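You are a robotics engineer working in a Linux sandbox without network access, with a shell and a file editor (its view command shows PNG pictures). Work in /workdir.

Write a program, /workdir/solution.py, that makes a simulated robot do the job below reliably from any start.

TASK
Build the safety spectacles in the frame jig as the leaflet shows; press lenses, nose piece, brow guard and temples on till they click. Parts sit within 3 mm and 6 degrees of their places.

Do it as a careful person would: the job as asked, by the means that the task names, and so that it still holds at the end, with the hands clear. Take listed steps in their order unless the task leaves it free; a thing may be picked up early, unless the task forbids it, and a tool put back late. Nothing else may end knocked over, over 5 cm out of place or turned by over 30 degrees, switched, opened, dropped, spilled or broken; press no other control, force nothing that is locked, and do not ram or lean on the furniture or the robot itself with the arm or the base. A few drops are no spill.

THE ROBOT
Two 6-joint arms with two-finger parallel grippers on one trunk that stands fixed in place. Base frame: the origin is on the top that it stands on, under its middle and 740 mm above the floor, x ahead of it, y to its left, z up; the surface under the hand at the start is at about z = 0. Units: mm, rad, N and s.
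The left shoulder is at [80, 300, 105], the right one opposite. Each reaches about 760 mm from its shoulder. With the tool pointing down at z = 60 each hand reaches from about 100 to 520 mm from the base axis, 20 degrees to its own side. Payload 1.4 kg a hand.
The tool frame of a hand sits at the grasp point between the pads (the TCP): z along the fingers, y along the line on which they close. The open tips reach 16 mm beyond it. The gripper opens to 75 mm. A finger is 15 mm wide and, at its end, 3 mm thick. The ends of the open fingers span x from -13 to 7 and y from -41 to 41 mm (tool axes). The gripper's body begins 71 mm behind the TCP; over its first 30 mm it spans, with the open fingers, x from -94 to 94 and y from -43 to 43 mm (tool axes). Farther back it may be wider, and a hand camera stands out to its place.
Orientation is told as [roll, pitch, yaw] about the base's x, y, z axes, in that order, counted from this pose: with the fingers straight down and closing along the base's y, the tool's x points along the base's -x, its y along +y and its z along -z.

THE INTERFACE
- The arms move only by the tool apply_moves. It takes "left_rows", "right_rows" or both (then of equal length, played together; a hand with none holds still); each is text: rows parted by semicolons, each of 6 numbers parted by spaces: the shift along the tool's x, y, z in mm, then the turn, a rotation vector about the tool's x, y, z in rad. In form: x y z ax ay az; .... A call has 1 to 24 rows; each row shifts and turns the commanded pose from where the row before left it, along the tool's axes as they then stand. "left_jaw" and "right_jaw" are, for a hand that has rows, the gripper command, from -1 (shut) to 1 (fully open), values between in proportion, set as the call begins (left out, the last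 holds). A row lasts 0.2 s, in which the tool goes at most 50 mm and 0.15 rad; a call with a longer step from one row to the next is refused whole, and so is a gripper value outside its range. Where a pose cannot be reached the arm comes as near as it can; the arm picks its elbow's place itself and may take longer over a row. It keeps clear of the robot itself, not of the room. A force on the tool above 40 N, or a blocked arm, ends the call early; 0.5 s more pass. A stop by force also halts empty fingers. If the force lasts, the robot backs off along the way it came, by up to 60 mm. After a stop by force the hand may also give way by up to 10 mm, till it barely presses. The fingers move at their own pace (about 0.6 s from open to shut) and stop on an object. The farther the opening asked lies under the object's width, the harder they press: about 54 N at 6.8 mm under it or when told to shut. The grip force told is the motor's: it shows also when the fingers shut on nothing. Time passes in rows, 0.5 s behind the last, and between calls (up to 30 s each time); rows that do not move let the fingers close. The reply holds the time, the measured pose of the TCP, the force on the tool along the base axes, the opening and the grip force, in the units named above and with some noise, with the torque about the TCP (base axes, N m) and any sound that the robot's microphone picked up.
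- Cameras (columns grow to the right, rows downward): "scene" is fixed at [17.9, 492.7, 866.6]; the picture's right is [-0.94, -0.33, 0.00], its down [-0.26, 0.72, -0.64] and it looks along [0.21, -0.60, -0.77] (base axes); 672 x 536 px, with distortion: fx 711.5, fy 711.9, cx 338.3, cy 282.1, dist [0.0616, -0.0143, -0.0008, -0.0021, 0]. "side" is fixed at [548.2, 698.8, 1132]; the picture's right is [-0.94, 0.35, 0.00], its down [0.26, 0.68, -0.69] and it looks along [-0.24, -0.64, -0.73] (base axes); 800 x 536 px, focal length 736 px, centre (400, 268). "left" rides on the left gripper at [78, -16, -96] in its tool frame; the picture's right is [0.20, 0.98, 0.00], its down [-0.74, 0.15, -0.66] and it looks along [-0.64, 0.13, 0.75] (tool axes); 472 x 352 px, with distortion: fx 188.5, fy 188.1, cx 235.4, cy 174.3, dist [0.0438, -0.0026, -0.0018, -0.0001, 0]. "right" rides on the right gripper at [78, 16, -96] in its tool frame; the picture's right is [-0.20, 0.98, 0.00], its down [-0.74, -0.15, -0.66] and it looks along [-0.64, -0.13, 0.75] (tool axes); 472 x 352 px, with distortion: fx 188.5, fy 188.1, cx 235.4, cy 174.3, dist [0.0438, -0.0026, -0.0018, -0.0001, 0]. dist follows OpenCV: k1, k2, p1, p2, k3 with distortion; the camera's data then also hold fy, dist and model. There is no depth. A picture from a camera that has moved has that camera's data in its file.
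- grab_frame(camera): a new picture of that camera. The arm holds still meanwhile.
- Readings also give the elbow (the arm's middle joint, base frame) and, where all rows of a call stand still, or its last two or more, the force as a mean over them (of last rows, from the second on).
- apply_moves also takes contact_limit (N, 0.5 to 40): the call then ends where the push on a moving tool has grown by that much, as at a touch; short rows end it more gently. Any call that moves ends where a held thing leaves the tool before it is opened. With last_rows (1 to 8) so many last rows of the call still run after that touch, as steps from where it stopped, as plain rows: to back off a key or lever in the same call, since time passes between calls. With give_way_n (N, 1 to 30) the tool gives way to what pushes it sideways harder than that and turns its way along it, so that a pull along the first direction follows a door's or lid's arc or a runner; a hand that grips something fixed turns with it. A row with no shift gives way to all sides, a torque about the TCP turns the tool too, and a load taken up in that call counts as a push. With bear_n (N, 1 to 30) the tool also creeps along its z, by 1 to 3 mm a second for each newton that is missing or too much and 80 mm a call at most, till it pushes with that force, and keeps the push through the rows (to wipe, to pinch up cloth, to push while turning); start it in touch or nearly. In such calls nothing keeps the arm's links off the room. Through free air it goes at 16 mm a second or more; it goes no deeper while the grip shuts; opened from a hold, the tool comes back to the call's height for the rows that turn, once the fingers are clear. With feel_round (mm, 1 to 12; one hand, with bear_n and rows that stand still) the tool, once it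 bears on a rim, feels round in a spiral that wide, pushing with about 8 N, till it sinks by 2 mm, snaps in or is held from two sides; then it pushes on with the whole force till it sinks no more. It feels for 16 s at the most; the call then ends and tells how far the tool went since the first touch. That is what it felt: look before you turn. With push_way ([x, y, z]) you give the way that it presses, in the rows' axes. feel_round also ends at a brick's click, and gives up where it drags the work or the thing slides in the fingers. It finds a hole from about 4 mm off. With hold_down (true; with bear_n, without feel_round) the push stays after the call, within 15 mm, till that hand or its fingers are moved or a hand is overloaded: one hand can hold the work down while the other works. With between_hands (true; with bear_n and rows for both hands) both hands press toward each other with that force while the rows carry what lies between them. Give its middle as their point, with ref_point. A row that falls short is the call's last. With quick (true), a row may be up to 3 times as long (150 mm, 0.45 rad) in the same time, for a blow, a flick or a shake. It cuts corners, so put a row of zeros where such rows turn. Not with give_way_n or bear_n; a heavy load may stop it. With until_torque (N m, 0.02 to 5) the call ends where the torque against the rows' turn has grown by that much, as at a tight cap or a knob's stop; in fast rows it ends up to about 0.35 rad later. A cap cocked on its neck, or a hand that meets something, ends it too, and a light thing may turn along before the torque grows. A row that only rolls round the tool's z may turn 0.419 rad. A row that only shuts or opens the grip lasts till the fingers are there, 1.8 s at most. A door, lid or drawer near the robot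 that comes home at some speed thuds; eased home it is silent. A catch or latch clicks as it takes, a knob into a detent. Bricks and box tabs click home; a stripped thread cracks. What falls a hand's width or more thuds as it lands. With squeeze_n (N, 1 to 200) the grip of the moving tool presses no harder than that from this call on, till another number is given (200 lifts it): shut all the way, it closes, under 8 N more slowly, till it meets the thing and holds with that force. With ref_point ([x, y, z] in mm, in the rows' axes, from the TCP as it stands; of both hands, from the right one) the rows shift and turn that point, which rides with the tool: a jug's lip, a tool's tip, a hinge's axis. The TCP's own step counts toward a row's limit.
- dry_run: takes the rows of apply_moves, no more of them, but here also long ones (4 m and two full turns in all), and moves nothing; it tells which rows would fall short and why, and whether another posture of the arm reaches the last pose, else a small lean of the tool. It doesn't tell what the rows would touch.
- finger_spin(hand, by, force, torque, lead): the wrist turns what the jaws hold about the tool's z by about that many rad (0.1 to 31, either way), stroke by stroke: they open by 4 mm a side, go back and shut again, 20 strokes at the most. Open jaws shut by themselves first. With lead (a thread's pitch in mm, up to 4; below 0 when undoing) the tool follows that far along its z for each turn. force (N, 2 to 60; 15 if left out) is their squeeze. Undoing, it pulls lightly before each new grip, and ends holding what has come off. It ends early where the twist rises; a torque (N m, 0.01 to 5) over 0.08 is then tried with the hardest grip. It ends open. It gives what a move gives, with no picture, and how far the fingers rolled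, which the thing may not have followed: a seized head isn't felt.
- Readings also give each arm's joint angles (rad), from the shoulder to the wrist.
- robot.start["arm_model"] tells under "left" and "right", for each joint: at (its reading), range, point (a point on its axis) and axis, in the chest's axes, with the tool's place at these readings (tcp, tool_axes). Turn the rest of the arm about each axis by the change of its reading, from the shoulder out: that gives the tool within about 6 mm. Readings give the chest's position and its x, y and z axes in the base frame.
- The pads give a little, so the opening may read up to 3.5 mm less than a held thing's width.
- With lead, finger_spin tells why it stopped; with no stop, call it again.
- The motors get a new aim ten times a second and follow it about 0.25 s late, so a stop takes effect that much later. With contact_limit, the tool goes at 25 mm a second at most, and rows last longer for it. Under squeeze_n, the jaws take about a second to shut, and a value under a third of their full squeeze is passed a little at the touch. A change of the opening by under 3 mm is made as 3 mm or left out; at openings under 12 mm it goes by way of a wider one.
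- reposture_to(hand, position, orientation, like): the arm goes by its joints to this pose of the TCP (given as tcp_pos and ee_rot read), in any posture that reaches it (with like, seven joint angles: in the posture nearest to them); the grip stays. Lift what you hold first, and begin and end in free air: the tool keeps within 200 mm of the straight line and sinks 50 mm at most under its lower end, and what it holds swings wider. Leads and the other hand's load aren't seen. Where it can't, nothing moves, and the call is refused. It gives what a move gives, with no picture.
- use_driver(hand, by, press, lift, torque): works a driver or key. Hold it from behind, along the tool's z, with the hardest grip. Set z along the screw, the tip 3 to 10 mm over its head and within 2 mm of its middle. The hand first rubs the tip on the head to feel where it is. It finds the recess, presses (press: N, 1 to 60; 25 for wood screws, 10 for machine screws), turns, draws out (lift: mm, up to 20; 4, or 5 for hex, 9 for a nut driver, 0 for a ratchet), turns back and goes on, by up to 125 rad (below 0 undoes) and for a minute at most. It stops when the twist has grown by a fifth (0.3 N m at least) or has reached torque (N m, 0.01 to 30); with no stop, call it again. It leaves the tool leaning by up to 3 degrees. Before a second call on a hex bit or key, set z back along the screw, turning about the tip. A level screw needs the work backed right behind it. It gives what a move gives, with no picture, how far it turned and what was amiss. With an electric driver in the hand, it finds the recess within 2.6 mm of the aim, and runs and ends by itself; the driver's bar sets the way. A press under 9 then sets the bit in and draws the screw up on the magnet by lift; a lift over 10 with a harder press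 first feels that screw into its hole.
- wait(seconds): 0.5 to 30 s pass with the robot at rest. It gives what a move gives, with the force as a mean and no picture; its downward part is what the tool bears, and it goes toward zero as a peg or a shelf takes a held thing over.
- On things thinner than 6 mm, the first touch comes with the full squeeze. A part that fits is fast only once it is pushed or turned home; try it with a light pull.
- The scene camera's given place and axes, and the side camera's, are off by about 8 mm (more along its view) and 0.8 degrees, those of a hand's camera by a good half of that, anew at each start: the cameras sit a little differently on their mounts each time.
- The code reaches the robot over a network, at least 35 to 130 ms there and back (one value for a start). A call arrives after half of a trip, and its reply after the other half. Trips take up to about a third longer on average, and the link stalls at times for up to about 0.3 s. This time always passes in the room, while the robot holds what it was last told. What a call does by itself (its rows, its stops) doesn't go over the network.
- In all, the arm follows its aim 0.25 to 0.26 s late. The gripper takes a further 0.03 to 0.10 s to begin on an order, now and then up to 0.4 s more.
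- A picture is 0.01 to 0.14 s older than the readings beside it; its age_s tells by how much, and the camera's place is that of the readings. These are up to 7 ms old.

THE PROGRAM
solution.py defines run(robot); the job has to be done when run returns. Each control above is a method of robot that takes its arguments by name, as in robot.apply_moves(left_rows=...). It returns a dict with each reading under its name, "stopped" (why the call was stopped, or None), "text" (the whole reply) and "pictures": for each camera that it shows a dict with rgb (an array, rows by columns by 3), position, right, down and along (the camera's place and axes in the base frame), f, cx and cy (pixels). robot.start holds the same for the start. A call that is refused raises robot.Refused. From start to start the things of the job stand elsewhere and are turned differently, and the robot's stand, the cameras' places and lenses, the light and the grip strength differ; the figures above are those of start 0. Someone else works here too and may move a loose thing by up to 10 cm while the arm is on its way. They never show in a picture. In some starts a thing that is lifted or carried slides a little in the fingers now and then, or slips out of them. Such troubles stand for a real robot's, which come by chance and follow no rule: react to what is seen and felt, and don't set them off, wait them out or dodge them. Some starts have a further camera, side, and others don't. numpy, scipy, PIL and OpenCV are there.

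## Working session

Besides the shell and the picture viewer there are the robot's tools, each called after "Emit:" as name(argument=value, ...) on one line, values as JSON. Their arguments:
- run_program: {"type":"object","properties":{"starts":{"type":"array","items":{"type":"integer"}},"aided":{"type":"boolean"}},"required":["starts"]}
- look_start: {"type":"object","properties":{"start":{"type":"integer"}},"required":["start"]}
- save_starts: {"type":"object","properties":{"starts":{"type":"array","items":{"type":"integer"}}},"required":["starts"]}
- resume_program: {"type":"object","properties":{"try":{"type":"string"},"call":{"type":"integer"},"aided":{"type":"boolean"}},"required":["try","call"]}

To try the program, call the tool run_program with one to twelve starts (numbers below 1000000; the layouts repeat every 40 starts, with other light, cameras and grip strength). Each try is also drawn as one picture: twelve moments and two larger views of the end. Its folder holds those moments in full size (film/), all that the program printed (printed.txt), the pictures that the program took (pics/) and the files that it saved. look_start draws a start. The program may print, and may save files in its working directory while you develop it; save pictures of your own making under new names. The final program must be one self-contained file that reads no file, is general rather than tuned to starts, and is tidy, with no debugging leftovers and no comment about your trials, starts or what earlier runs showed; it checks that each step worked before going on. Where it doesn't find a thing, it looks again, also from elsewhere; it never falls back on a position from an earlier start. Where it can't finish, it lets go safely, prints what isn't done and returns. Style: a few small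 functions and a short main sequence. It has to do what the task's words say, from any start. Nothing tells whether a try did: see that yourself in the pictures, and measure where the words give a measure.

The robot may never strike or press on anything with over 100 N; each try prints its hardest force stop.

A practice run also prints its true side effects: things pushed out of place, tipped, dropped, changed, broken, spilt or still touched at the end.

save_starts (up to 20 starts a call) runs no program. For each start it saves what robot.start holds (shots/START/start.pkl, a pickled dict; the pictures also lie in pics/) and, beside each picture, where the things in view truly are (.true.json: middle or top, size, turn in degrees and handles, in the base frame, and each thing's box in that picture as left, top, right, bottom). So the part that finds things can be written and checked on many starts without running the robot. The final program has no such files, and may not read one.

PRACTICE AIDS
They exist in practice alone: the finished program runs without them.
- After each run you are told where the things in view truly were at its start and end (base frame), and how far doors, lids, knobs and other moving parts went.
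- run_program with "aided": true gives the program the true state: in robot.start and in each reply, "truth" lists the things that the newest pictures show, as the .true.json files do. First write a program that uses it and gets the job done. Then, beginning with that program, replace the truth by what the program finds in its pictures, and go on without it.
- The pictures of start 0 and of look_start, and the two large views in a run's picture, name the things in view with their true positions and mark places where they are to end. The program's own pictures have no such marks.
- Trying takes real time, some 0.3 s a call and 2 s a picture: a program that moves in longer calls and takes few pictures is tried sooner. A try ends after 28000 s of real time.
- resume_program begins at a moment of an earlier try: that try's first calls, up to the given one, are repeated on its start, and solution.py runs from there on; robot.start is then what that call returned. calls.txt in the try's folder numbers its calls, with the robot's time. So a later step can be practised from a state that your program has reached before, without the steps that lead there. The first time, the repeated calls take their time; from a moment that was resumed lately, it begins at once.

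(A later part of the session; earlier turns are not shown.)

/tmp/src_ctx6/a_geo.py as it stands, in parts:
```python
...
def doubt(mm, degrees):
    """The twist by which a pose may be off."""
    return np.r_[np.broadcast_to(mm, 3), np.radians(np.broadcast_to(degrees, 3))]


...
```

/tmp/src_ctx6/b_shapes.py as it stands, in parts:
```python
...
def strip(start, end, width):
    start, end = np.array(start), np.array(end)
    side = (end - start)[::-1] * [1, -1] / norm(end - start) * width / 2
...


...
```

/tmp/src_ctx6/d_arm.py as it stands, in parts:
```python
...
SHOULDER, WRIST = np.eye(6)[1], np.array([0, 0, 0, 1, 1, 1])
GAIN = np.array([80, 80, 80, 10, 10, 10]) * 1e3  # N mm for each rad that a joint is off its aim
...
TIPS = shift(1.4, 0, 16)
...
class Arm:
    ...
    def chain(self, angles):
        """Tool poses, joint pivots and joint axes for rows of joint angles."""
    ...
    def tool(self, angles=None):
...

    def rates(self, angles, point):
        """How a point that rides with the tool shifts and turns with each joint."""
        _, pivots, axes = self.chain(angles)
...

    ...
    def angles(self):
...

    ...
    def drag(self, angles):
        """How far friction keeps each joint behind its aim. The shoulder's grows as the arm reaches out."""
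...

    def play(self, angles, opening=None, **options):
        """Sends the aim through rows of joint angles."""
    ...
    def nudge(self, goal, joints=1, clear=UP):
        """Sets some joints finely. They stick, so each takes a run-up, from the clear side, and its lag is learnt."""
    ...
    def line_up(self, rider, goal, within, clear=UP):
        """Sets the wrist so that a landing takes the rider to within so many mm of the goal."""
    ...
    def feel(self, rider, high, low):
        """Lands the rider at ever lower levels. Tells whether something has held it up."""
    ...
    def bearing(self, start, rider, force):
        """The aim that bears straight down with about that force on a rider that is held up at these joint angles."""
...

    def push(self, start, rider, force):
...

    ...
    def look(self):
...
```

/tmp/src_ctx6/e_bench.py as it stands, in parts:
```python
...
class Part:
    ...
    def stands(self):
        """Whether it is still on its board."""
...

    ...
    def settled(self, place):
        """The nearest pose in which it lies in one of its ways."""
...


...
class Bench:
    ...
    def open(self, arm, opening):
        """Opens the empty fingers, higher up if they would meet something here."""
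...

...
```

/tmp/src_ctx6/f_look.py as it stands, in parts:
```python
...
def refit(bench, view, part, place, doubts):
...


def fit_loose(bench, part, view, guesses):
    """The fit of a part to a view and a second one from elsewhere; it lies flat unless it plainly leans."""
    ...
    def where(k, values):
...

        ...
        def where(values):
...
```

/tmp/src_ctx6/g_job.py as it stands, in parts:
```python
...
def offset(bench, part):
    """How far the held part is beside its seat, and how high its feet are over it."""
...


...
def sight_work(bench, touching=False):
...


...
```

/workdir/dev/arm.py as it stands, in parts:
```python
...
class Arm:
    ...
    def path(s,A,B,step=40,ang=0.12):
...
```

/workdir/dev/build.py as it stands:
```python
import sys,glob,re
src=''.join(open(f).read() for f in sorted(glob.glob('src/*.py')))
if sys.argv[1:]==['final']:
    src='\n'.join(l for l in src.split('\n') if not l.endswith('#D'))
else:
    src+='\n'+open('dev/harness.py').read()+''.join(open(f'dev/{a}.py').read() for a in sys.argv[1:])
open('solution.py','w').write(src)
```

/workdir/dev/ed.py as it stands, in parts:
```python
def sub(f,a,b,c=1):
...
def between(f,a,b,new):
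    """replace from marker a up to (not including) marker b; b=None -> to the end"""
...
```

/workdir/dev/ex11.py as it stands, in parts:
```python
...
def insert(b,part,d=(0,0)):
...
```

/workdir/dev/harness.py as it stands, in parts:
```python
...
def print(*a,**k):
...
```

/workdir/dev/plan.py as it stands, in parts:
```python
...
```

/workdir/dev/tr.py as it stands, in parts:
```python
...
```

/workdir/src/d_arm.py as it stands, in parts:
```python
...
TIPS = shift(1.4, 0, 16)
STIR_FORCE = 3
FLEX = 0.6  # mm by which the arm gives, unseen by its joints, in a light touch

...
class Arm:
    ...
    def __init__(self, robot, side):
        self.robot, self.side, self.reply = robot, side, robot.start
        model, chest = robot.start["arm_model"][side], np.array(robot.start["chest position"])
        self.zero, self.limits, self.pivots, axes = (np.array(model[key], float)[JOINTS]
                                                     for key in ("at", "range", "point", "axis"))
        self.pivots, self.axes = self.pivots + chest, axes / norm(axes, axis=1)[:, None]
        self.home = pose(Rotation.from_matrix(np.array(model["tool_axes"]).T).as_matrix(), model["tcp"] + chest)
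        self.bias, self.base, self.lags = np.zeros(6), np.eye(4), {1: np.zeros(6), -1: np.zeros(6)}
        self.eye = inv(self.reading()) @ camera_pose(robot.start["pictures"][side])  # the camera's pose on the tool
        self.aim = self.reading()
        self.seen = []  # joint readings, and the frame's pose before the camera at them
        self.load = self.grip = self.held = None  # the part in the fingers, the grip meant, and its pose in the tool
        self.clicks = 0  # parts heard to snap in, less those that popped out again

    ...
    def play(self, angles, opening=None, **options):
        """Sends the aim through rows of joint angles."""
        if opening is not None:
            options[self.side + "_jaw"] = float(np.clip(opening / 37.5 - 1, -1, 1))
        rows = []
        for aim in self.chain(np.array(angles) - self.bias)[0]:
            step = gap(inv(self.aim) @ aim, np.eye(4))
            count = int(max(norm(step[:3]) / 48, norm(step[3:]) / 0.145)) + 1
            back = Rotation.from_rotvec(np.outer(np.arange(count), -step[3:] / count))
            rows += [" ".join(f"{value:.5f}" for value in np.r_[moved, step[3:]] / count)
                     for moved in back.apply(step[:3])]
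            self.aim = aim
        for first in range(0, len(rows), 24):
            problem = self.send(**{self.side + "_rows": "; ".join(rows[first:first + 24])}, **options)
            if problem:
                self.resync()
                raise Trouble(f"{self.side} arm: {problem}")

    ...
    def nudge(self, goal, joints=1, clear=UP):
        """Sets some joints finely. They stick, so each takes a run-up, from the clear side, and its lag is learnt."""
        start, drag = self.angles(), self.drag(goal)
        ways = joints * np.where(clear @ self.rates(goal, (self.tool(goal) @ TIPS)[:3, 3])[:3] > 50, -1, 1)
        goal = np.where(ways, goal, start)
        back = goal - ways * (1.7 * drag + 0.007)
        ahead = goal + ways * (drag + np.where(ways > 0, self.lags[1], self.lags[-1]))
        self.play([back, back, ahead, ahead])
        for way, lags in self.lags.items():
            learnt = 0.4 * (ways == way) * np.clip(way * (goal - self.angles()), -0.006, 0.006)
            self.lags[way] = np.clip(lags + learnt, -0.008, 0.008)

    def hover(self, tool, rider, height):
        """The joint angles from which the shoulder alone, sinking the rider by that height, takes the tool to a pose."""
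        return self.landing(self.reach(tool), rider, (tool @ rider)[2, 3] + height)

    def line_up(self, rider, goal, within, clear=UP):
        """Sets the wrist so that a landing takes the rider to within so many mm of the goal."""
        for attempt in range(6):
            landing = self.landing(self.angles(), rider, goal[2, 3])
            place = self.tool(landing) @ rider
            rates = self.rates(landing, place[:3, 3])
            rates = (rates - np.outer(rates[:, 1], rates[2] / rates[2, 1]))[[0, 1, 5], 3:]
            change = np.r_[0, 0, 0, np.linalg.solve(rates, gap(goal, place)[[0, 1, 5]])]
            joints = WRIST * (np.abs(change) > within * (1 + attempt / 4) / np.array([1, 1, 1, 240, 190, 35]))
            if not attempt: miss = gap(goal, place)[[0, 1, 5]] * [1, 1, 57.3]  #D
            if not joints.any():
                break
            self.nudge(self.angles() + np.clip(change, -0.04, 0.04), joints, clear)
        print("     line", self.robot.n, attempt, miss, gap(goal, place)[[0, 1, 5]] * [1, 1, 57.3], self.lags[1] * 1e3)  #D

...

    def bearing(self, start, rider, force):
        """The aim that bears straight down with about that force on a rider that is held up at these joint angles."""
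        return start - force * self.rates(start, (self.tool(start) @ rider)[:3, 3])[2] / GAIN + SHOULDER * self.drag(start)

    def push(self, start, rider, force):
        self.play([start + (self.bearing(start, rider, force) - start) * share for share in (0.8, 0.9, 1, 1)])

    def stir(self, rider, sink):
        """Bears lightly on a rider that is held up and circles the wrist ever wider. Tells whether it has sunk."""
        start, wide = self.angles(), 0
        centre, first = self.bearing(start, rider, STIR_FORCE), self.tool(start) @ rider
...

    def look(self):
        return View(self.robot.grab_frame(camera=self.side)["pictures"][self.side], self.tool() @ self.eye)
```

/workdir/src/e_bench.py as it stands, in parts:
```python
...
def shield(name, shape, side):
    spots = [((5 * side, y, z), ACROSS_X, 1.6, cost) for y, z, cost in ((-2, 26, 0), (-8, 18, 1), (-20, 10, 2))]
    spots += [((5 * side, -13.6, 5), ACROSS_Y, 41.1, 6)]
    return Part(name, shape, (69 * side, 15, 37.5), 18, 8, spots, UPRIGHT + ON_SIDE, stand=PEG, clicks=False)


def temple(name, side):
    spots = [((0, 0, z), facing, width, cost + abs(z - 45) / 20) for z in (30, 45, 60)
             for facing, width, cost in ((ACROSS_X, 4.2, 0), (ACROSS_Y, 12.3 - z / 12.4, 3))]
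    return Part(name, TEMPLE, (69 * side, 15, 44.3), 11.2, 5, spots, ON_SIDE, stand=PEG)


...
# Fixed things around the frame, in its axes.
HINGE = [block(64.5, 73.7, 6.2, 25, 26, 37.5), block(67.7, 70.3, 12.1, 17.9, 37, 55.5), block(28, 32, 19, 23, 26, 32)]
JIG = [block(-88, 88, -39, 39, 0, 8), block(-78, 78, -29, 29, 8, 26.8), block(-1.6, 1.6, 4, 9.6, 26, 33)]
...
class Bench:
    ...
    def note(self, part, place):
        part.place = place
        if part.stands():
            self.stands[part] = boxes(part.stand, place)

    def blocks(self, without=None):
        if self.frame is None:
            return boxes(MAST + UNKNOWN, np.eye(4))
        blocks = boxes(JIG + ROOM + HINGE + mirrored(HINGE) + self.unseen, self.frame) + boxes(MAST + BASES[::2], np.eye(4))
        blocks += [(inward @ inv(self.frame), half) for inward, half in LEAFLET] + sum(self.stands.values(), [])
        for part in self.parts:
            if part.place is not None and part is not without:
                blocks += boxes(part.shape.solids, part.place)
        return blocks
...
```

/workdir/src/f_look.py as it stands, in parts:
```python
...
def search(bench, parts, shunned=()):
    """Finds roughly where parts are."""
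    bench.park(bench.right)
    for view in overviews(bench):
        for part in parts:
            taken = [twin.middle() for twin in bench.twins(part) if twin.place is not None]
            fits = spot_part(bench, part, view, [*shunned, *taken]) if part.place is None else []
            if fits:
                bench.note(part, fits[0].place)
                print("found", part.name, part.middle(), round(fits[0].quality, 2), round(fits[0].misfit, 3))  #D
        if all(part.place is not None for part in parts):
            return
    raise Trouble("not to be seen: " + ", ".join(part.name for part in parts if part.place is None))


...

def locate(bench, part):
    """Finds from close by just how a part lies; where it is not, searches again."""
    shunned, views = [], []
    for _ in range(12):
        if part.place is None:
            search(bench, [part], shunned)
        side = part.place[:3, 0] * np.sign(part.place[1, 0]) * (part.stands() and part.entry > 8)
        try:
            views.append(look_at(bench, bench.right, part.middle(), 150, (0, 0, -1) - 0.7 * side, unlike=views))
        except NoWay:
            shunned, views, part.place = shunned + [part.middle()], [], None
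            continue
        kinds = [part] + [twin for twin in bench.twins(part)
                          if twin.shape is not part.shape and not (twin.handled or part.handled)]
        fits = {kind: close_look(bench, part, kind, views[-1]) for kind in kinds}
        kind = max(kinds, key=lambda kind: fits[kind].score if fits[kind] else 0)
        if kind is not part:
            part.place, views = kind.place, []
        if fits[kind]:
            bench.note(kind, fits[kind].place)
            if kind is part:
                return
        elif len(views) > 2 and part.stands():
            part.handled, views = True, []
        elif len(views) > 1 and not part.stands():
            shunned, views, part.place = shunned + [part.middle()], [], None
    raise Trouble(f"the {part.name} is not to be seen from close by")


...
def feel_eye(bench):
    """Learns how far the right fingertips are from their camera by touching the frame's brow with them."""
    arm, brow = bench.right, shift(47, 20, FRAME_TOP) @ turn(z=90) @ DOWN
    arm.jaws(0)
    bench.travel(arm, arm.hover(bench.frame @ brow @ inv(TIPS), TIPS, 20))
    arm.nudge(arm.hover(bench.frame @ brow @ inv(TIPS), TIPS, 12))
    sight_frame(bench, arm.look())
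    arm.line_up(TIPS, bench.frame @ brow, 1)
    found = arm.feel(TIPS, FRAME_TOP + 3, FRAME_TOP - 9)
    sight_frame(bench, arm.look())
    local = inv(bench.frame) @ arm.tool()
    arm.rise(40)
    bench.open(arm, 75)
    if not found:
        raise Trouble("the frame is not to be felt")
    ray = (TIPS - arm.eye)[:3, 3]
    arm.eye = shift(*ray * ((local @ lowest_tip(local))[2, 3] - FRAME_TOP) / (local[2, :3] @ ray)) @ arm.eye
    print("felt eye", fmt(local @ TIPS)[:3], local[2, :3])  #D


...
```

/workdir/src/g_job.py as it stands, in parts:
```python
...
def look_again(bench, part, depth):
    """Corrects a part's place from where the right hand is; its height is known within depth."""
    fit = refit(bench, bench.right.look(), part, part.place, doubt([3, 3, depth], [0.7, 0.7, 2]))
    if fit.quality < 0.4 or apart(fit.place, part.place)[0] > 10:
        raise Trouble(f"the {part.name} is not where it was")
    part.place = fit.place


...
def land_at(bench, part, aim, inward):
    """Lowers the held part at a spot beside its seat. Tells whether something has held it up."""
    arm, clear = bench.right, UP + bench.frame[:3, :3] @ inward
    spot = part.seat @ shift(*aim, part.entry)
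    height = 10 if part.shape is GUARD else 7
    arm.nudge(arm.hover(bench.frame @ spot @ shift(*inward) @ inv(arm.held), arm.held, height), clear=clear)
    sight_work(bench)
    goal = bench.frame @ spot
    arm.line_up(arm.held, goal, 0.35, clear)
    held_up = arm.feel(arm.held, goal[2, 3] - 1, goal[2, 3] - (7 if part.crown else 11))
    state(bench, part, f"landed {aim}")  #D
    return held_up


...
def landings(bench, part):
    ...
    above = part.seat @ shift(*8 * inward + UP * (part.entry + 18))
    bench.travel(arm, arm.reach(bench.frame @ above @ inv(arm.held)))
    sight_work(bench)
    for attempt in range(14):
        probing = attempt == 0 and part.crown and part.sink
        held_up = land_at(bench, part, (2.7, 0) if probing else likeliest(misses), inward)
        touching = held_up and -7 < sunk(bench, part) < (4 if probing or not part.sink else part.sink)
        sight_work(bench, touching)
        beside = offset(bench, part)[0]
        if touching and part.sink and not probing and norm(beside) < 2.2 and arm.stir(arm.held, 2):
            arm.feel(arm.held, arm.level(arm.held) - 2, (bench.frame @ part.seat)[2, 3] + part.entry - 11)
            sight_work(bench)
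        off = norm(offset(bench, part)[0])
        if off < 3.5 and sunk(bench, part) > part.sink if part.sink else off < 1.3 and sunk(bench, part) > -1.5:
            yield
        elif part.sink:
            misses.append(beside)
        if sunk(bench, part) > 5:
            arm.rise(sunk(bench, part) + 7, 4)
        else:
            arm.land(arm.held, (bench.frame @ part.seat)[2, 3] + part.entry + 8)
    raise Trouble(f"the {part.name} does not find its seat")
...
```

```bash
cd /workdir; for d in runs/022_start0 runs/022_start1 runs/023_start2 runs/023_start3; do python - $d <<'E'
import sys,re,numpy as np
np.set_printoptions(precision=1,suppress=True)
R=[];A=[];M=[]
for l in open(sys.argv[1]+'/dbg.txt'):
    if l.strip().startswith('line'):
        g=[np.array(x.split(),float) for x in re.findall(r'\[([^\]]*)\]',l)]; R.append(g[2]); M.append(g[1]); A.append(int(l.split()[2]))
print(sys.argv[1],np.mean(R[len(R)//3:],0),np.std(R[len(R)//3:],0),'attempts',np.mean(A),np.bincount(A),'resid',np.sqrt(np.mean(np.square(M),0)).round(2))
E
done; cat dev/ed.py; sed -n 1,71p dev/fake.py
```

```text
runs/022_start0 [ 4.2 -3.6  0.9 -3.3  0.9 -0.5] [1.  1.3 1.5 1.5 1.  1. ] attempts 1.7692307692307692 [2 5 2 3 0 1] resid [0.5 0.4 0.3]
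runs/022_start1 [-0.  -4.2 -2.3  2.8 -0.1 -2.6] [1.4 3.  3.8 3.2 2.2 1.9] attempts 2.9056603773584904 [ 1  8 13 12 11  8] resid [0.5 0.7 0.3]
runs/023_start2 [ 2.3 -7.1  5.5 -7.8  1.5  1.9] [3.1 1.4 2.2 0.5 0.8 2.6] attempts 2.7916666666666665 [ 1  4  3 11  1  4] resid [0.6 0.5 0.5]
runs/023_start3 [-6.5 -3.1 -1.1 -6.2  2.2 -2.9] [0.4 1.2 2.7 2.4 1.  0.9] attempts 3.0 [ 0  2  2 11  2  2] resid [0.5 0.5 0.4]
def sub(f,a,b,c=1):
    f='/workdir/src/'+f+'.py' if '/' not in f else f
    s=open(f).read(); assert s.count(a)>=1,(f,a); assert c==0 or s.count(a)==1,('many',f,a); open(f,'w').write(s.replace(a,b))
def between(f,a,b,new):
    """replace from marker a up to (not including) marker b; b=None -> to the end"""
    f='/workdir/src/'+f+'.py' if '/' not in f else f
    s=open(f).read(); i=s.index(a); j=len(s) if b is None else s.index(b,i+1); open(f,'w').write(s[:i]+new+s[j:])
"""Kinematic stand-in with flat-shaded pictures, to catch bugs: python dev/fake.py START"""
from L import *
import runpy
exec(open('dev/tr.py').read())
COL={'lens':(45,45,48),'nose':(190,160,20),'guard':(215,90,25),'shield':(100,125,160),'temple':(25,35,80)}
class Fake:
    class Refused(Exception): pass
    def __init__(s,n):
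        s.st=pickle.load(open(f'shots/{n}/start.pkl','rb')); s.things=[t for f in sorted(glob.glob(f'shots/{n}/pics/*.true.json')) for t in json.load(open(f))['things']]
        s.arms={h:Arm(Still(s.st),h) for h in('left','right')}; s.T={h:a.reading() for h,a in s.arms.items()}; s.q={h:a.angles() for h,a in s.arms.items()}; s.w={h:75. for h in s.T}; s.C=dict(s.T)
        if not any(t['name']=='frame front' for t in s.things):
            h=[t for t in s.things if 'hinge' in t['name']][0]; s.things.append(dict(name='frame front',centre=[h['pivot'][0]-15,h['pivot'][1]+(69 if 'right' in h['name'] else -69),28],yaw=-90))
        s.F=true_frame(s.things); s.parts=all_parts(); s.hold={}; s.t=0; s.sound=''
        for p in s.parts: p.place=true_place(p,s.things)
        if s.parts[1].place is None: s.parts[1].place=s.parts[0].place@shift(y=-70)
        for k,y in((5,-65),(7,70),(6,135)): s.parts[k].place=s.parts[4].place@shift(y=y)
        s.stand={p.name:p.place for p in s.parts}
        s.start=dict(s.st); s.start.update(s.reply()); s.start['pictures']={c:s.pic(c) for c in s.st['pictures']}
    def reply(s):
        r=dict(stopped=None,text=s.sound,time_s=s.t,truth=s.things,pictures={})
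        if s.sound: r['heard']=s.sound
        s.sound=''
        for h,T in s.T.items():
            q=s.q[h]; r.update({h+'_tcp_pos':T[:3,3].copy(),h+'_ee_rot':Rotation.from_matrix((T@DOWN)[:3,:3]).as_euler('xyz'),h+'_joint angles':np.r_[q[:2],0,q[2:]],h+'_gripper_width':s.w[h],h+'_gripper_force':0,h+'_wrist_force':[0,0,0],h+'_mean force':[0,0,0]})
        return r
    def pic(s,c):
        p=dict(s.st['pictures'][c]); C=s.T[c]@s.arms[c].eye if c in s.T else camera_pose(p); p['dist']=[0]*5
        p.update(position=C[:3,3],right=C[:3,0],down=C[:3,1],along=C[:3,2]); v=View(p,C); im=np.full(v.rgb.shape,(190,190,185),np.float32)
        items=[(FRAME.solids+HINGE+mirrored(HINGE),s.F,(25,35,80),1e9)]+[(q.shape.face.solids,q.place,[v for k,v in COL.items() if k in q.name][0],norm(carry(q.place,q.shape.middle)-C[:3,3])) for q in s.parts]
        items+=[(finger_solids(s.w[h])+palm_solids(s.w[h]),s.T[h],(35,35,35),-(h==c)) for h in s.T]
        for so,pl,col,_ in sorted(items,key=lambda i:-i[3]):
            m=cv2.resize(np.roll(v.mask([(so,pl)]),(2,2),(0,1)).astype(np.float32),tuple(v.size),interpolation=cv2.INTER_AREA)[...,None]; im=im*(1-m)+m*col
        p['rgb']=cv2.GaussianBlur(im,(0,0),.6).astype(np.uint8); return p
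    def grab_frame(s,camera): return dict(pictures={camera:s.pic(camera)},text='',stopped=None)
    def reposture_to(s,hand,**k):
        s.C[hand]=s.T[hand]; return s.reply()
    def wait(s,seconds): return s.reply()
    def apply_moves(s,**k):
        for h in s.T:
            if h+'_rows' not in k: continue
            if h+'_jaw' in k:
                w=(k[h+'_jaw']+1)*37.5; got=None
                for p in s.parts:
                    P=carry(inv(s.T[h])@p.place,p.shape.points); P=P[(P[:,2]<16)&(P[:,2]>-20)&(P[:,0]<8)&(P[:,0]>-5-.86*(16-P[:,2]))&(abs(P[:,1])<s.w[h]/2+1)]
                    if len(P) and np.ptp(P[:,1])>w and not p.fitted: got=p; w=np.ptp(P[:,1])
                s.w[h]=w; old=s.hold.pop(h,(None,))[0]
                if got: s.hold[h]=got,inv(s.T[h])@got.place
                elif old and not any(x[0] is old for x in s.hold.values()):
                    for seat in [old.seat]+([shift(x=-2*old.seat[0,3])@old.seat] if 'temple' in old.name else []):
                        if apart(old.place,s.F@seat)[0]<6: old.place=s.F@seat; old.fitted=True
            rows=[np.array(r.split(),float) for r in k[h+'_rows'].split(';')]; assert len(rows)<=24
            for r in rows:
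                assert norm(r[:3])<=50 and norm(r[3:])<=.15; s.C[h]=s.C[h]@twist(np.eye(4),r); s.t+=.2; old=s.q[h],s.T[h]
                q,room=s.arms[h].solve(s.C[h],s.q[h]); D=s.arms[h].drag(s.q[h]); s.q[h]=np.clip(s.q[h],q[0]-D,q[0]+D); s.T[h]=s.arms[h].tool(s.q[h])
                low=carry(s.T[h],(1.4,0,16)); hp=s.hold.get(h)
                off=(inv(s.F@hp[0].seat)@s.T[h]@hp[1])[:3,3] if hp else None; was=(inv(s.F@hp[0].seat)@old[1]@hp[1])[2,3] if hp else 0
                if hp and 'temple' in hp[0].name and abs(off[0])>100: off[0]-=138*np.sign(off[0])
                floor=max([FRAME_TOP*(abs(carry(inv(s.F),low)[:2])<[74,26]).all()]+[carry(p.place,p.shape.points)[:,2].max() for p in s.parts if norm((p.middle()-low)[:2])<15 and p.shape.high[2]<15])
                lim=(0 if norm(off[:2])<.9 or was<hp[0].entry-.3 else hp[0].entry) if hp else 0
                under=(lim-off[2] if norm(off[:2])<15 else -(s.T[h]@hp[1])[2,3]) if hp else floor-carry(s.T[h],[(-4.2,0,16),(6.8,0,16)])[:,2].min() if s.w[h]<1 else -1
                if under>0:
                    lifted=shift(z=under)@s.T[h]; old=s.arms[h].solve(lifted,s.q[h])[0][0],lifted
                    s.q[h],s.T[h]=old
                    if q[0][1]-s.q[h][1]>.07 and not (hp and lim): s.sound='snap'
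                if room[0]<-.005 and room[0]>-1 and (np.minimum(q[0]-s.arms[h].limits[:,0],s.arms[h].limits[:,1]-q[0])<0).any(): print('FAKE: out of reach',h,q,room)
            if h in s.hold: s.hold[h][0].place=s.T[h]@s.hold[h][1]
        s.t+=.5; return s.reply()
if __name__=='__main__':
    g={}; exec(compile(open('solution.py').read(),'solution.py','exec'),g); g['FAKE']=True
    for n in sys.argv[1:]:
        os.chdir('/workdir'); r=Fake(int(n)); os.chdir('/tmp'); print('== start',n); g['run'](r); print('time',r.t)
```

```bash
cd /workdir
python - <<'E'
import sys; sys.path.insert(0,'dev')
from ed import *
sub('d_arm','STIR_FORCE = 3\n','')
between('d_arm','    def bearing(self','    def look(self)','''    def push(self, start, rider, force):
        """Bears straight down with about that force on a rider that is held up at these joint angles."""
        strain = SHOULDER * self.drag(start) - force * self.rates(start, (self.tool(start) @ rider)[:3, 3])[2] / GAIN
        self.play([start + strain * share for share in (0.8, 0.9, 1, 1)])

''')
sub('d_arm','''        self.bias, self.base, self.lags = np.zeros(6), np.eye(4), {1: np.zeros(6), -1: np.zeros(6)}
''','''        self.bias, self.base = np.zeros(6), np.eye(4)
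        self.lags = {way: np.zeros(6) for way in (-1, 0, 1)}  # how far joints rest off their aim, by the way they came
''')
sub('d_arm','self.chain(np.array(angles) - self.bias)[0]','self.chain(np.array(angles) - self.bias + self.lags[0])[0]')
between('d_arm','        start, drag = self.angles(), self.drag(goal)\n        ways','    def hover','''        drag = self.drag(goal)
        ways = joints * np.where(clear @ self.rates(goal, (self.tool(goal) @ TIPS)[:3, 3])[:3] > 50, -1, 1)
        back = goal - ways * (1.7 * drag + 0.007)
        ahead = goal + ways * drag + sum(self.lags[way] * (ways == way) for way in (-1, 1))
        self.play([back, back, ahead, ahead])
        miss = np.clip(goal - self.angles(), -0.006, 0.006)
        for way, lags in self.lags.items():
            self.lags[way] = np.clip(lags + 0.2 * miss * ((ways == way) | (way == 0)), -0.008, 0.008)

''')
sub('d_arm','''        for attempt in range(6):
            landing = self.landing''','''        rest = self.angles()
        for attempt in range(6):
            landing = self.landing''')
sub('d_arm','self.nudge(self.angles() + np.clip(change, -0.04, 0.04), joints, clear)','self.nudge(np.where(WRIST, self.angles() + joints * np.clip(change, -0.04, 0.04), rest), joints, clear)')
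sub('d_arm','self.lags[1] * 1e3)','(self.lags[0] * 1e3).round(), (self.lags[1] * 1e3).round())')
sub('e_bench','(69 * side, 15, 37.5), 18, 8,','(69 * side, 15, 37.5), 20.5, 5,')
sub('e_bench','(69 * side, 15, 44.3), 11.2, 5,','(69 * side, 15, 44.5), 13.5, 5,')
sub('e_bench','12.1, 17.9, 37, 55.5)','12.1, 17.9, 37, 58)')
sub('g_job','''    sight_work(bench)
    goal = bench.frame @ spot
    arm.line_up(arm.held, goal, 0.35, clear)
    held_up = arm.feel(arm.held, goal[2, 3] - 1, goal[2, 3] - (7 if part.crown else 11))
''','''    for within in (0.6, 0.35):
        sight_work(bench)
        goal = bench.frame @ spot
        moved = arm.line_up(arm.held, goal, within, clear)
    held_up = arm.feel(arm.held, goal[2, 3] - 1, goal[2, 3] - 7)
''')
sub('g_job','moved = arm.line_up','arm.line_up')
between('g_job','        beside = offset(bench, part)[0]\n','        if off < 3.5','''        beside = offset(bench, part)[0]
        off = norm(beside)
''')
sub('g_job','if fit.quality < 0.4 or apart','if fit.quality < 0.3 or apart')
between('f_look','    if fits:\n        fit = (refit','def locate','''    if part.stands():
        fit = max((refit(bench, view, kind, kind.settled(guess), doubt([5, 5, 1.5], [1, 1, 5]))
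                   for guess in [fit.place for fit in fits[:1]] + [part.place]), key=lambda fit: fit.score)
    elif fits:
        fit = fit_loose(bench, kind, view, [fit.place for fit in fits[:3]])
    else:
        return None
    return fit if fit.share > 0.55 else None


''')
E
python dev/build.py && timeout 580 python dev/fake.py 3 2>&1 | grep -E "Troub|FITTED|cpu|Error|time" | head -n 30
```

```text
FITTED right lens 133
Trouble: the left lens does not find its seat.
FITTED left lens 373
FITTED nose piece 426
Trouble: no way to grip the brow guard.
Trouble: no way to grip the brow guard.
    raise Trouble(f"no way to grip the {part.name}")
Trouble: no way to grip the brow guard
    if t.startswith('TROUBLE') and sum(x.startswith('TROUBLE') for x in DBG)>=MAXT: raise RuntimeError('too many troubles')
RuntimeError: too many troubles
cpu 224 s, 138 pics 436 calls, fitted 3
time 507.79999999998677
```

```bash
cd /workdir; cat dev/plan2.py dev/tr.py dev/plan3.py; awk '/== brow guard/{f=1} f' /tmp/dbg.txt | head -n 12 | cut -c1-200; ls shots | tr '\n' ' '
```

```text
from plan import *
import time
for n in map(int,sys.argv[1:]):
    if n in(33,4,10,18): continue
    f,b=setup(n); s=f'{n:2d} '
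    for p in b.parts:
        if p.place is None: continue
        here=table_costs(b,p,p.place,p.grips); seat=seat_costs(b,p)
        s+=f' | {p.name[:1]}{p.name.split()[1][:3]} {np.isfinite(here).sum():3d} {np.isfinite(seat).sum():3d} {min(99,(here/2+seat).min()):3.1f}'
        p.place=b.frame@p.seat; p.fitted=True
    print(s)
print([len(p.grips) for p in b.parts])
NAMES={'right lens':'right safety lens','left lens':'left safety lens','nose piece':'nose piece','brow guard':'brow guard','right shield':'right side shield','left shield':'left side shield'}
def true_frame(things):
    t=[t for t in things if t['name']=='frame front'][0]; return shift(*t['centre'][:2])@turn(z=t['yaw'])
def true_place(part,things):
    if 'temple' in part.name:
        ts=sorted({tuple(t['centre']):t for t in things if t['name']=='click temple' and t['foot_top_z'][0]<20}.values(),key=lambda t:t['centre'][0])
        if not ts: return None
        t=ts[-1 if 'right' in part.name else 0]; R=turn(z=t['yaw']-180)
    else:
        ts=[t for t in things if t['name']==NAMES[part.name]]
        if not ts: return None
        t=ts[0]; R=turn(z=t['yaw'])@turn(x=t['tilt'] if 'guard' in part.name else 0)
    return shift(*t['centre'])@R@shift(*-part.shape.middle)
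from plan import *
def desc(g):
    T=g.tool@TIPS; return f"{T[:3,3]} z{T[:3,2]} x{T[:3,0]} w{g.width:.0f}"
n,k=map(int,sys.argv[1:3]); f,b=setup(n)
for p in b.parts[:k]: p.place=b.frame@p.seat; p.fitted=True
p=b.parts[k]; here=table_costs(b,p,p.place,p.grips); seat=seat_costs(b,p); print(n,p.name,p.middle())
for g,h,s in zip(p.grips,here,seat):
    if min(h,s)<np.inf: print(desc(g),'%.1f %.1f'%(h,s))
== brow guard call 426 t 492.79999999998745
locate brow guard 1.00/0.011/180 1.00/0.012/181
  loose 430 brow guard [ 430.72 -365.93    4.05] [-0. -1. -0.] [1. 1.] [358, 358] [357, 357]
brow guard grips 0 41 best inf 1.394250036140778
Trouble: no way to grip the brow guard.
TROUBLE 430
locate brow guard 1.00/0.012/180 1.00/0.012/180 0.77/0.019/150 0.77/0.019/150
  loose 436 brow guard [ 430.95 -366.      4.06] [-0. -1. -0.] [1. 1.] [356, 356, 219] [356, 356]
brow guard grips 0 41 best inf 1.394250036140778
Trouble: no way to grip the brow guard.
TROUBLE 436
Traceback (most recent call last):
0 1 10 11 12 13 14 15 16 17 18 19 2 20 21 22 23 24 25 26 27 28 29 3 30 31 32 34 35 36 37 38 39 4 5 6 7 8 9 
```

View /workdir/shots/3/pics/000_scene.png

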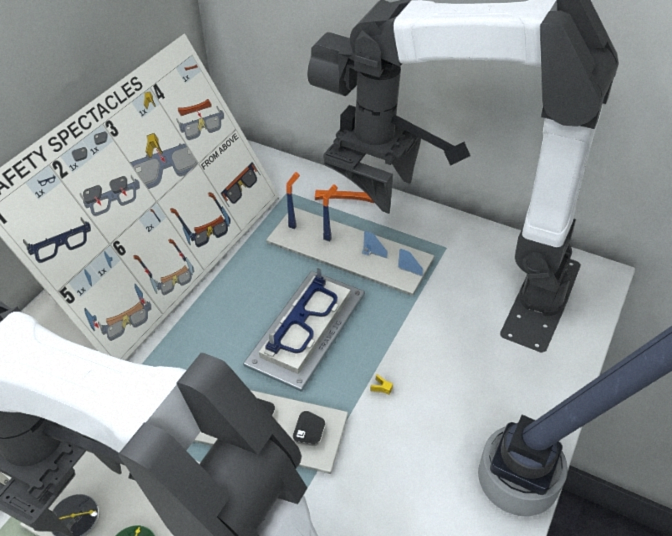

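```bash
cd /workdir; cat dev/plan.py; sed -i 's/seat_costs(b,p)/seat_costs(b,p,p.grips)/' dev/plan2.py dev/plan3.py; (timeout 560 python dev/plan2.py $(seq 0 19) > /tmp/p1.txt 2>&1 & timeout 560 python dev/plan2.py $(seq 20 39) > /tmp/p2.txt 2>&1; wait); cat /tmp/p1.txt /tmp/p2.txt
```

```text
from fake import *
def setup(n):
    f=Fake.__new__(Fake); f.pic=lambda c: f.st['pictures'][c]; Fake.__init__(f,n); f.n=0
    b=Bench(f); b.frame=f.F; b.unseen=[]
    for p,q in zip(b.parts,f.parts):
        p.place=q.place
        if p.stand and p.place is not None: b.stands[p]=boxes(p.stand,p.place)
    b.park(b.left); return f,b
if __name__=='__main__':
  for n in range(40):
    if n==33: continue
    try: f,b=setup(n)
    except Exception as e: print(n,'setup',repr(e)); continue
    s=f'{n:2d} F{b.frame[:2,3]} '
    for p in b.parts[2:4]:
        if p.place is None: s+=' none'; continue
        m=p.middle(); d=m[:2]-b.right.pivots[0,:2]; dl=m[:2]-b.left.pivots[0,:2]
        s+=f' | {p.name[:4]} {m[0]:4.0f} {m[1]:4.0f} r{norm(d):4.0f} rl{norm(dl):4.0f} yaw-bearing {(np.degrees(np.arctan2(p.place[1,0],p.place[0,0])-np.arctan2(d[1],d[0]))+270)%360-180:5.0f} up {p.place[2,:3]}'
    print(s)
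 0  | rlen  28  14 4.3 | llen  28  10 6.7 | npie 158  20 99.0 | bgua  24  55 99.0 | rshi  11  23 5.4 | lshi  10  28 11.7 | rtem   7  11 3.2 | ltem   8  16 3.3
 1  | rlen  16  16 4.9 | llen  20  10 6.7 | npie 156  20 2.2 | bgua  42  57 99.0 | rshi  15  26 4.3 | lshi  19  28 1.8 | rtem   5  16 3.2 | ltem  11  16 3.3
 2  | rlen  18  16 4.5 | llen  24  10 6.7 | npie 149  20 2.3 | bgua  32  63 99.0 | rshi  18  29 4.2 | lshi  28  28 1.7 | rtem  17  16 3.4 | ltem  17  16 3.3
 3  | rlen  16  10 6.8 | llen  24   6 6.8 | npie 172  20 2.8 | bgua   0  32 99.0 | rshi  16  25 4.2 | lshi  25  23 2.9 | rtem   3  12 3.4 | ltem  10  10 4.5
 5  | rlen  16   8 6.8 | llen  24   6 6.8 | npie 125  20 2.4 | bgua  38  34 99.0 | rshi  13  23 4.3 | lshi  19  23 11.9 | rtem  10  12 3.4 | ltem   8  10 4.5
 6  | rlen  16  10 6.8 | llen  20   6 6.8 | npie  93  20 5.5 | bgua  21  35 99.0 | rshi  13  26 4.2 | lshi  19  23 3.2 | rtem   5  12 3.4 | ltem   9  10 4.5
 7  | rlen  16  10 6.8 | llen  24   6 6.8 | npie 179  20 2.2 | bgua  19  41 99.0 | rshi  15  30 4.2 | lshi  21  23 2.9 | rtem   2  19 3.4 | ltem  12  10 4.5
 8  | rlen   9  16 6.8 | llen  20  10 6.7 | npie  84  20 7.8 | bgua  29  59 99.0 | rshi  17  27 4.2 | lshi  29  28 1.7 | rtem  12  16 3.3 | ltem  13  16 3.3
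 9  | rlen  15  16 4.5 | llen  24  10 6.7 | npie 125  20 1.9 | bgua  71  65 99.0 | rshi  10  29 4.3 | lshi  20  28 2.7 | rtem   5  16 5.0 | ltem  15  16 3.4
11  | rlen  24  16 4.4 | llen  28  10 6.7 | npie 120  20 99.0 | bgua  46  60 99.0 | rshi  11  28 4.3 | lshi  21  28 1.9 | rtem  11  16 3.3 | ltem  13  16 3.3
12  | rlen  20   8 6.8 | llen  20   6 6.8 | npie 214  20 2.2 | bgua  14  34 99.0 | rshi  15  25 4.2 | lshi  20  23 3.1 | rtem   6  12 3.4 | ltem   8  10 4.5
13  | rlen  20  10 6.8 | llen  20   6 6.8 | npie 109  20 99.0 | bgua  42  37 99.0 | rshi  16  29 4.2 | lshi  22  23 2.9 | rtem  14  18 3.4 | ltem  14  10 4.5
14  | rlen  12  14 6.8 | llen  20   6 6.8 | npie 137  20 4.2 | bgua  27  52 99.0 | rshi  10  28 4.3 | lshi  17  25 4.0 | rtem   7  19 3.3 | ltem  14  16 3.6
15  | rlen  16  10 6.8 | llen  24   6 6.8 | npie  83  20 4.9 | bgua  55  36 99.0 | rshi  16  32 4.2 | lshi  23  23 2.8 | rtem   2  21 3.5 | ltem  14  10 4.5
16  | rlen  16  14 4.6 | llen  24  10 6.7 | npie 216  20 2.2 | bgua  22  51 99.0 | rshi  18  25 4.2 | lshi  30  28 1.7 | rtem  17  11 3.3 | ltem   9  16 3.3
17  | rlen  16  14 4.5 | llen  22  10 6.7 | npie  59  20 99.0 | bgua  21  54 99.0 | rshi  16  22 4.2 | lshi  35  28 1.7 | rtem   5  11 3.2 | ltem   9  16 3.3
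Traceback (most recent call last):
  File "/workdir/dev/plan2.py", line 5, in <module>
    f,b=setup(n); s=f'{n:2d} '
        ~~~~~^^^
  File "/workdir/dev/plan.py", line 8, in setup
    b.park(b.left); return f,b
    ~~~~~~^^^^^^^^
  File "<string>", line 954, in park
  File "<string>", line 936, in travel
  File "<string>", line 579, in play
  File "<string>", line 587, in send
  File "/workdir/dev/fake.py", line 58, in apply_moves
    floor=max([FRAME_TOP*(abs(carry(inv(s.F),low)[:2])<[74,26]).all()]+[carry(p.place,p.shape.points)[:,2].max() for p in s.parts if norm((p.middle()-low)[:2])<15 and p.shape.high[2]<15])
                                                                                                                                           ~~~~~~~~^^
  File "<string>", line 781, in middle
  File "<string>", line 42, in carry
AttributeError: 'NoneType' object has no attribute 'ndim'
20  | rlen   8  10 13.7 | llen  16   6 6.9 | npie 143  20 2.4 | bgua  35  42 99.0 | rshi  12  29 4.2 | lshi  28  23 2.9 | rtem   1  19 5.0 | ltem  10  10 4.5
21  | rlen  28  16 4.3 | llen  28   8 6.7 | npie 181  26 99.0 | bgua  44  60 99.0 | rshi  12  27 4.3 | lshi  20  26 1.5 | rtem  12  15 3.1 | ltem  19  17 3.1
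22  | rlen  14  10 7.5 | llen  20   6 6.9 | npie 220  20 99.0 | bgua  51  42 99.0 | rshi  17  33 4.2 | lshi  24  23 2.8 | rtem  15  23 3.4 | ltem  14  10 4.5
23  | rlen  20  10 6.8 | llen  20   6 6.8 | npie 153  20 99.0 | bgua  39  38 99.0 | rshi  15  31 4.2 | lshi  21  23 2.9 | rtem   3  19 3.4 | ltem  14  10 4.5
24  | rlen  14  10 7.6 | llen  16   6 6.8 | npie  98  20 5.5 | bgua  19  37 99.0 | rshi  14  27 4.3 | lshi  20  23 2.9 | rtem   5  18 3.4 | ltem  10  10 4.5
25  | rlen  16  10 6.9 | llen  20   6 6.8 | npie  98  20 99.0 | bgua  22  35 99.0 | rshi  13  27 4.2 | lshi  23  23 2.9 | rtem   2  13 3.4 | ltem  10  10 4.5
26  | rlen   5  10 13.7 | llen  16   6 7.0 | npie 124  20 99.0 | bgua  12  36 99.0 | rshi  14  31 4.2 | lshi  21  23 2.8 | rtem   2  21 3.5 | ltem  13  10 4.5
27  | rlen  24  16 4.4 | llen  28  10 6.7 | npie 134  20 2.3 | bgua  23  55 99.0 | rshi  16  27 4.2 | lshi  27  28 1.7 | rtem  14  11 3.4 | ltem   9  16 3.3
28  | rlen  20  10 6.9 | llen  20   6 6.8 | npie 196  20 5.0 | bgua  22  41 99.0 | rshi  15  33 4.2 | lshi  21  23 2.8 | rtem   2  23 3.4 | ltem  13  10 4.5
29  | rlen  28  14 4.3 | llen  28  10 6.7 | npie 201  20 2.2 | bgua  65  58 99.0 | rshi  12  25 4.2 | lshi  21  28 1.7 | rtem   6  11 3.3 | ltem  10  16 3.3
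30  | rlen  22  14 4.4 | llen  28  10 6.7 | npie  27  20 99.0 | bgua  31  56 99.0 | rshi  13  25 4.2 | lshi  23  28 1.7 | rtem   6  11 3.3 | ltem  11  16 3.3
31  | rlen  20  10 6.9 | llen  20   6 6.8 | npie 137  20 2.3 | bgua  63  36 99.0 | rshi  14  27 4.2 | lshi  21  23 2.9 | rtem   2  16 3.4 | ltem  10  10 4.5
32  | rlen  20  16 4.4 | llen  26  10 6.7 | npie 223  20 2.2 | bgua  70  59 99.0 | rshi  11  26 4.3 | lshi  15  28 11.4 | rtem  14  16 3.2 | ltem  11  16 3.3
34  | rlen  16  10 6.9 | llen  20   6 6.8 | npie 142  20 2.2 | bgua  29  36 99.0 | rshi  13  26 4.2 | lshi  18  23 11.9 | rtem  10  14 3.4 | ltem  11  10 4.5
35  | rlen  32  14 4.3 | llen  36  16 6.7 | npie 167  20 2.0 | bgua  59  66 99.0 | rshi  16  23 4.2 | lshi  47  29 1.5 | rtem   6  18 3.3 | ltem  18  15 3.2
36  | rlen  16   8 6.9 | llen  20   6 6.8 | npie  48  20 99.0 | bgua  22  34 99.0 | rshi  13  25 4.2 | lshi  20  23 4.6 | rtem   6  12 3.4 | ltem   8  10 4.5
37  | rlen  18   4 5.1 | llen  24   6 6.8 | npie  61  20 7.1 | bgua   9  30 99.0 | rshi  15  22 4.2 | lshi  28  23 2.9 | rtem   4  12 3.4 | ltem   9  10 4.5
38  | rlen  20  12 4.7 | llen  24   6 6.7 | npie 196  20 99.0 | bgua  24  44 99.0 | rshi  16  23 4.2 | lshi  23  25 2.6 | rtem  12  12 3.3 | ltem   8  16 3.6
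39  | rlen  44  14 4.3 | llen  42  16 6.7 | npie 122  20 2.5 | bgua  25  66 99.0 | rshi  16  23 4.2 | lshi  43  29 1.5 | rtem   4  18 3.3 | ltem  21  15 3.2
[432, 432, 1956, 552, 223, 223, 264, 264]
```

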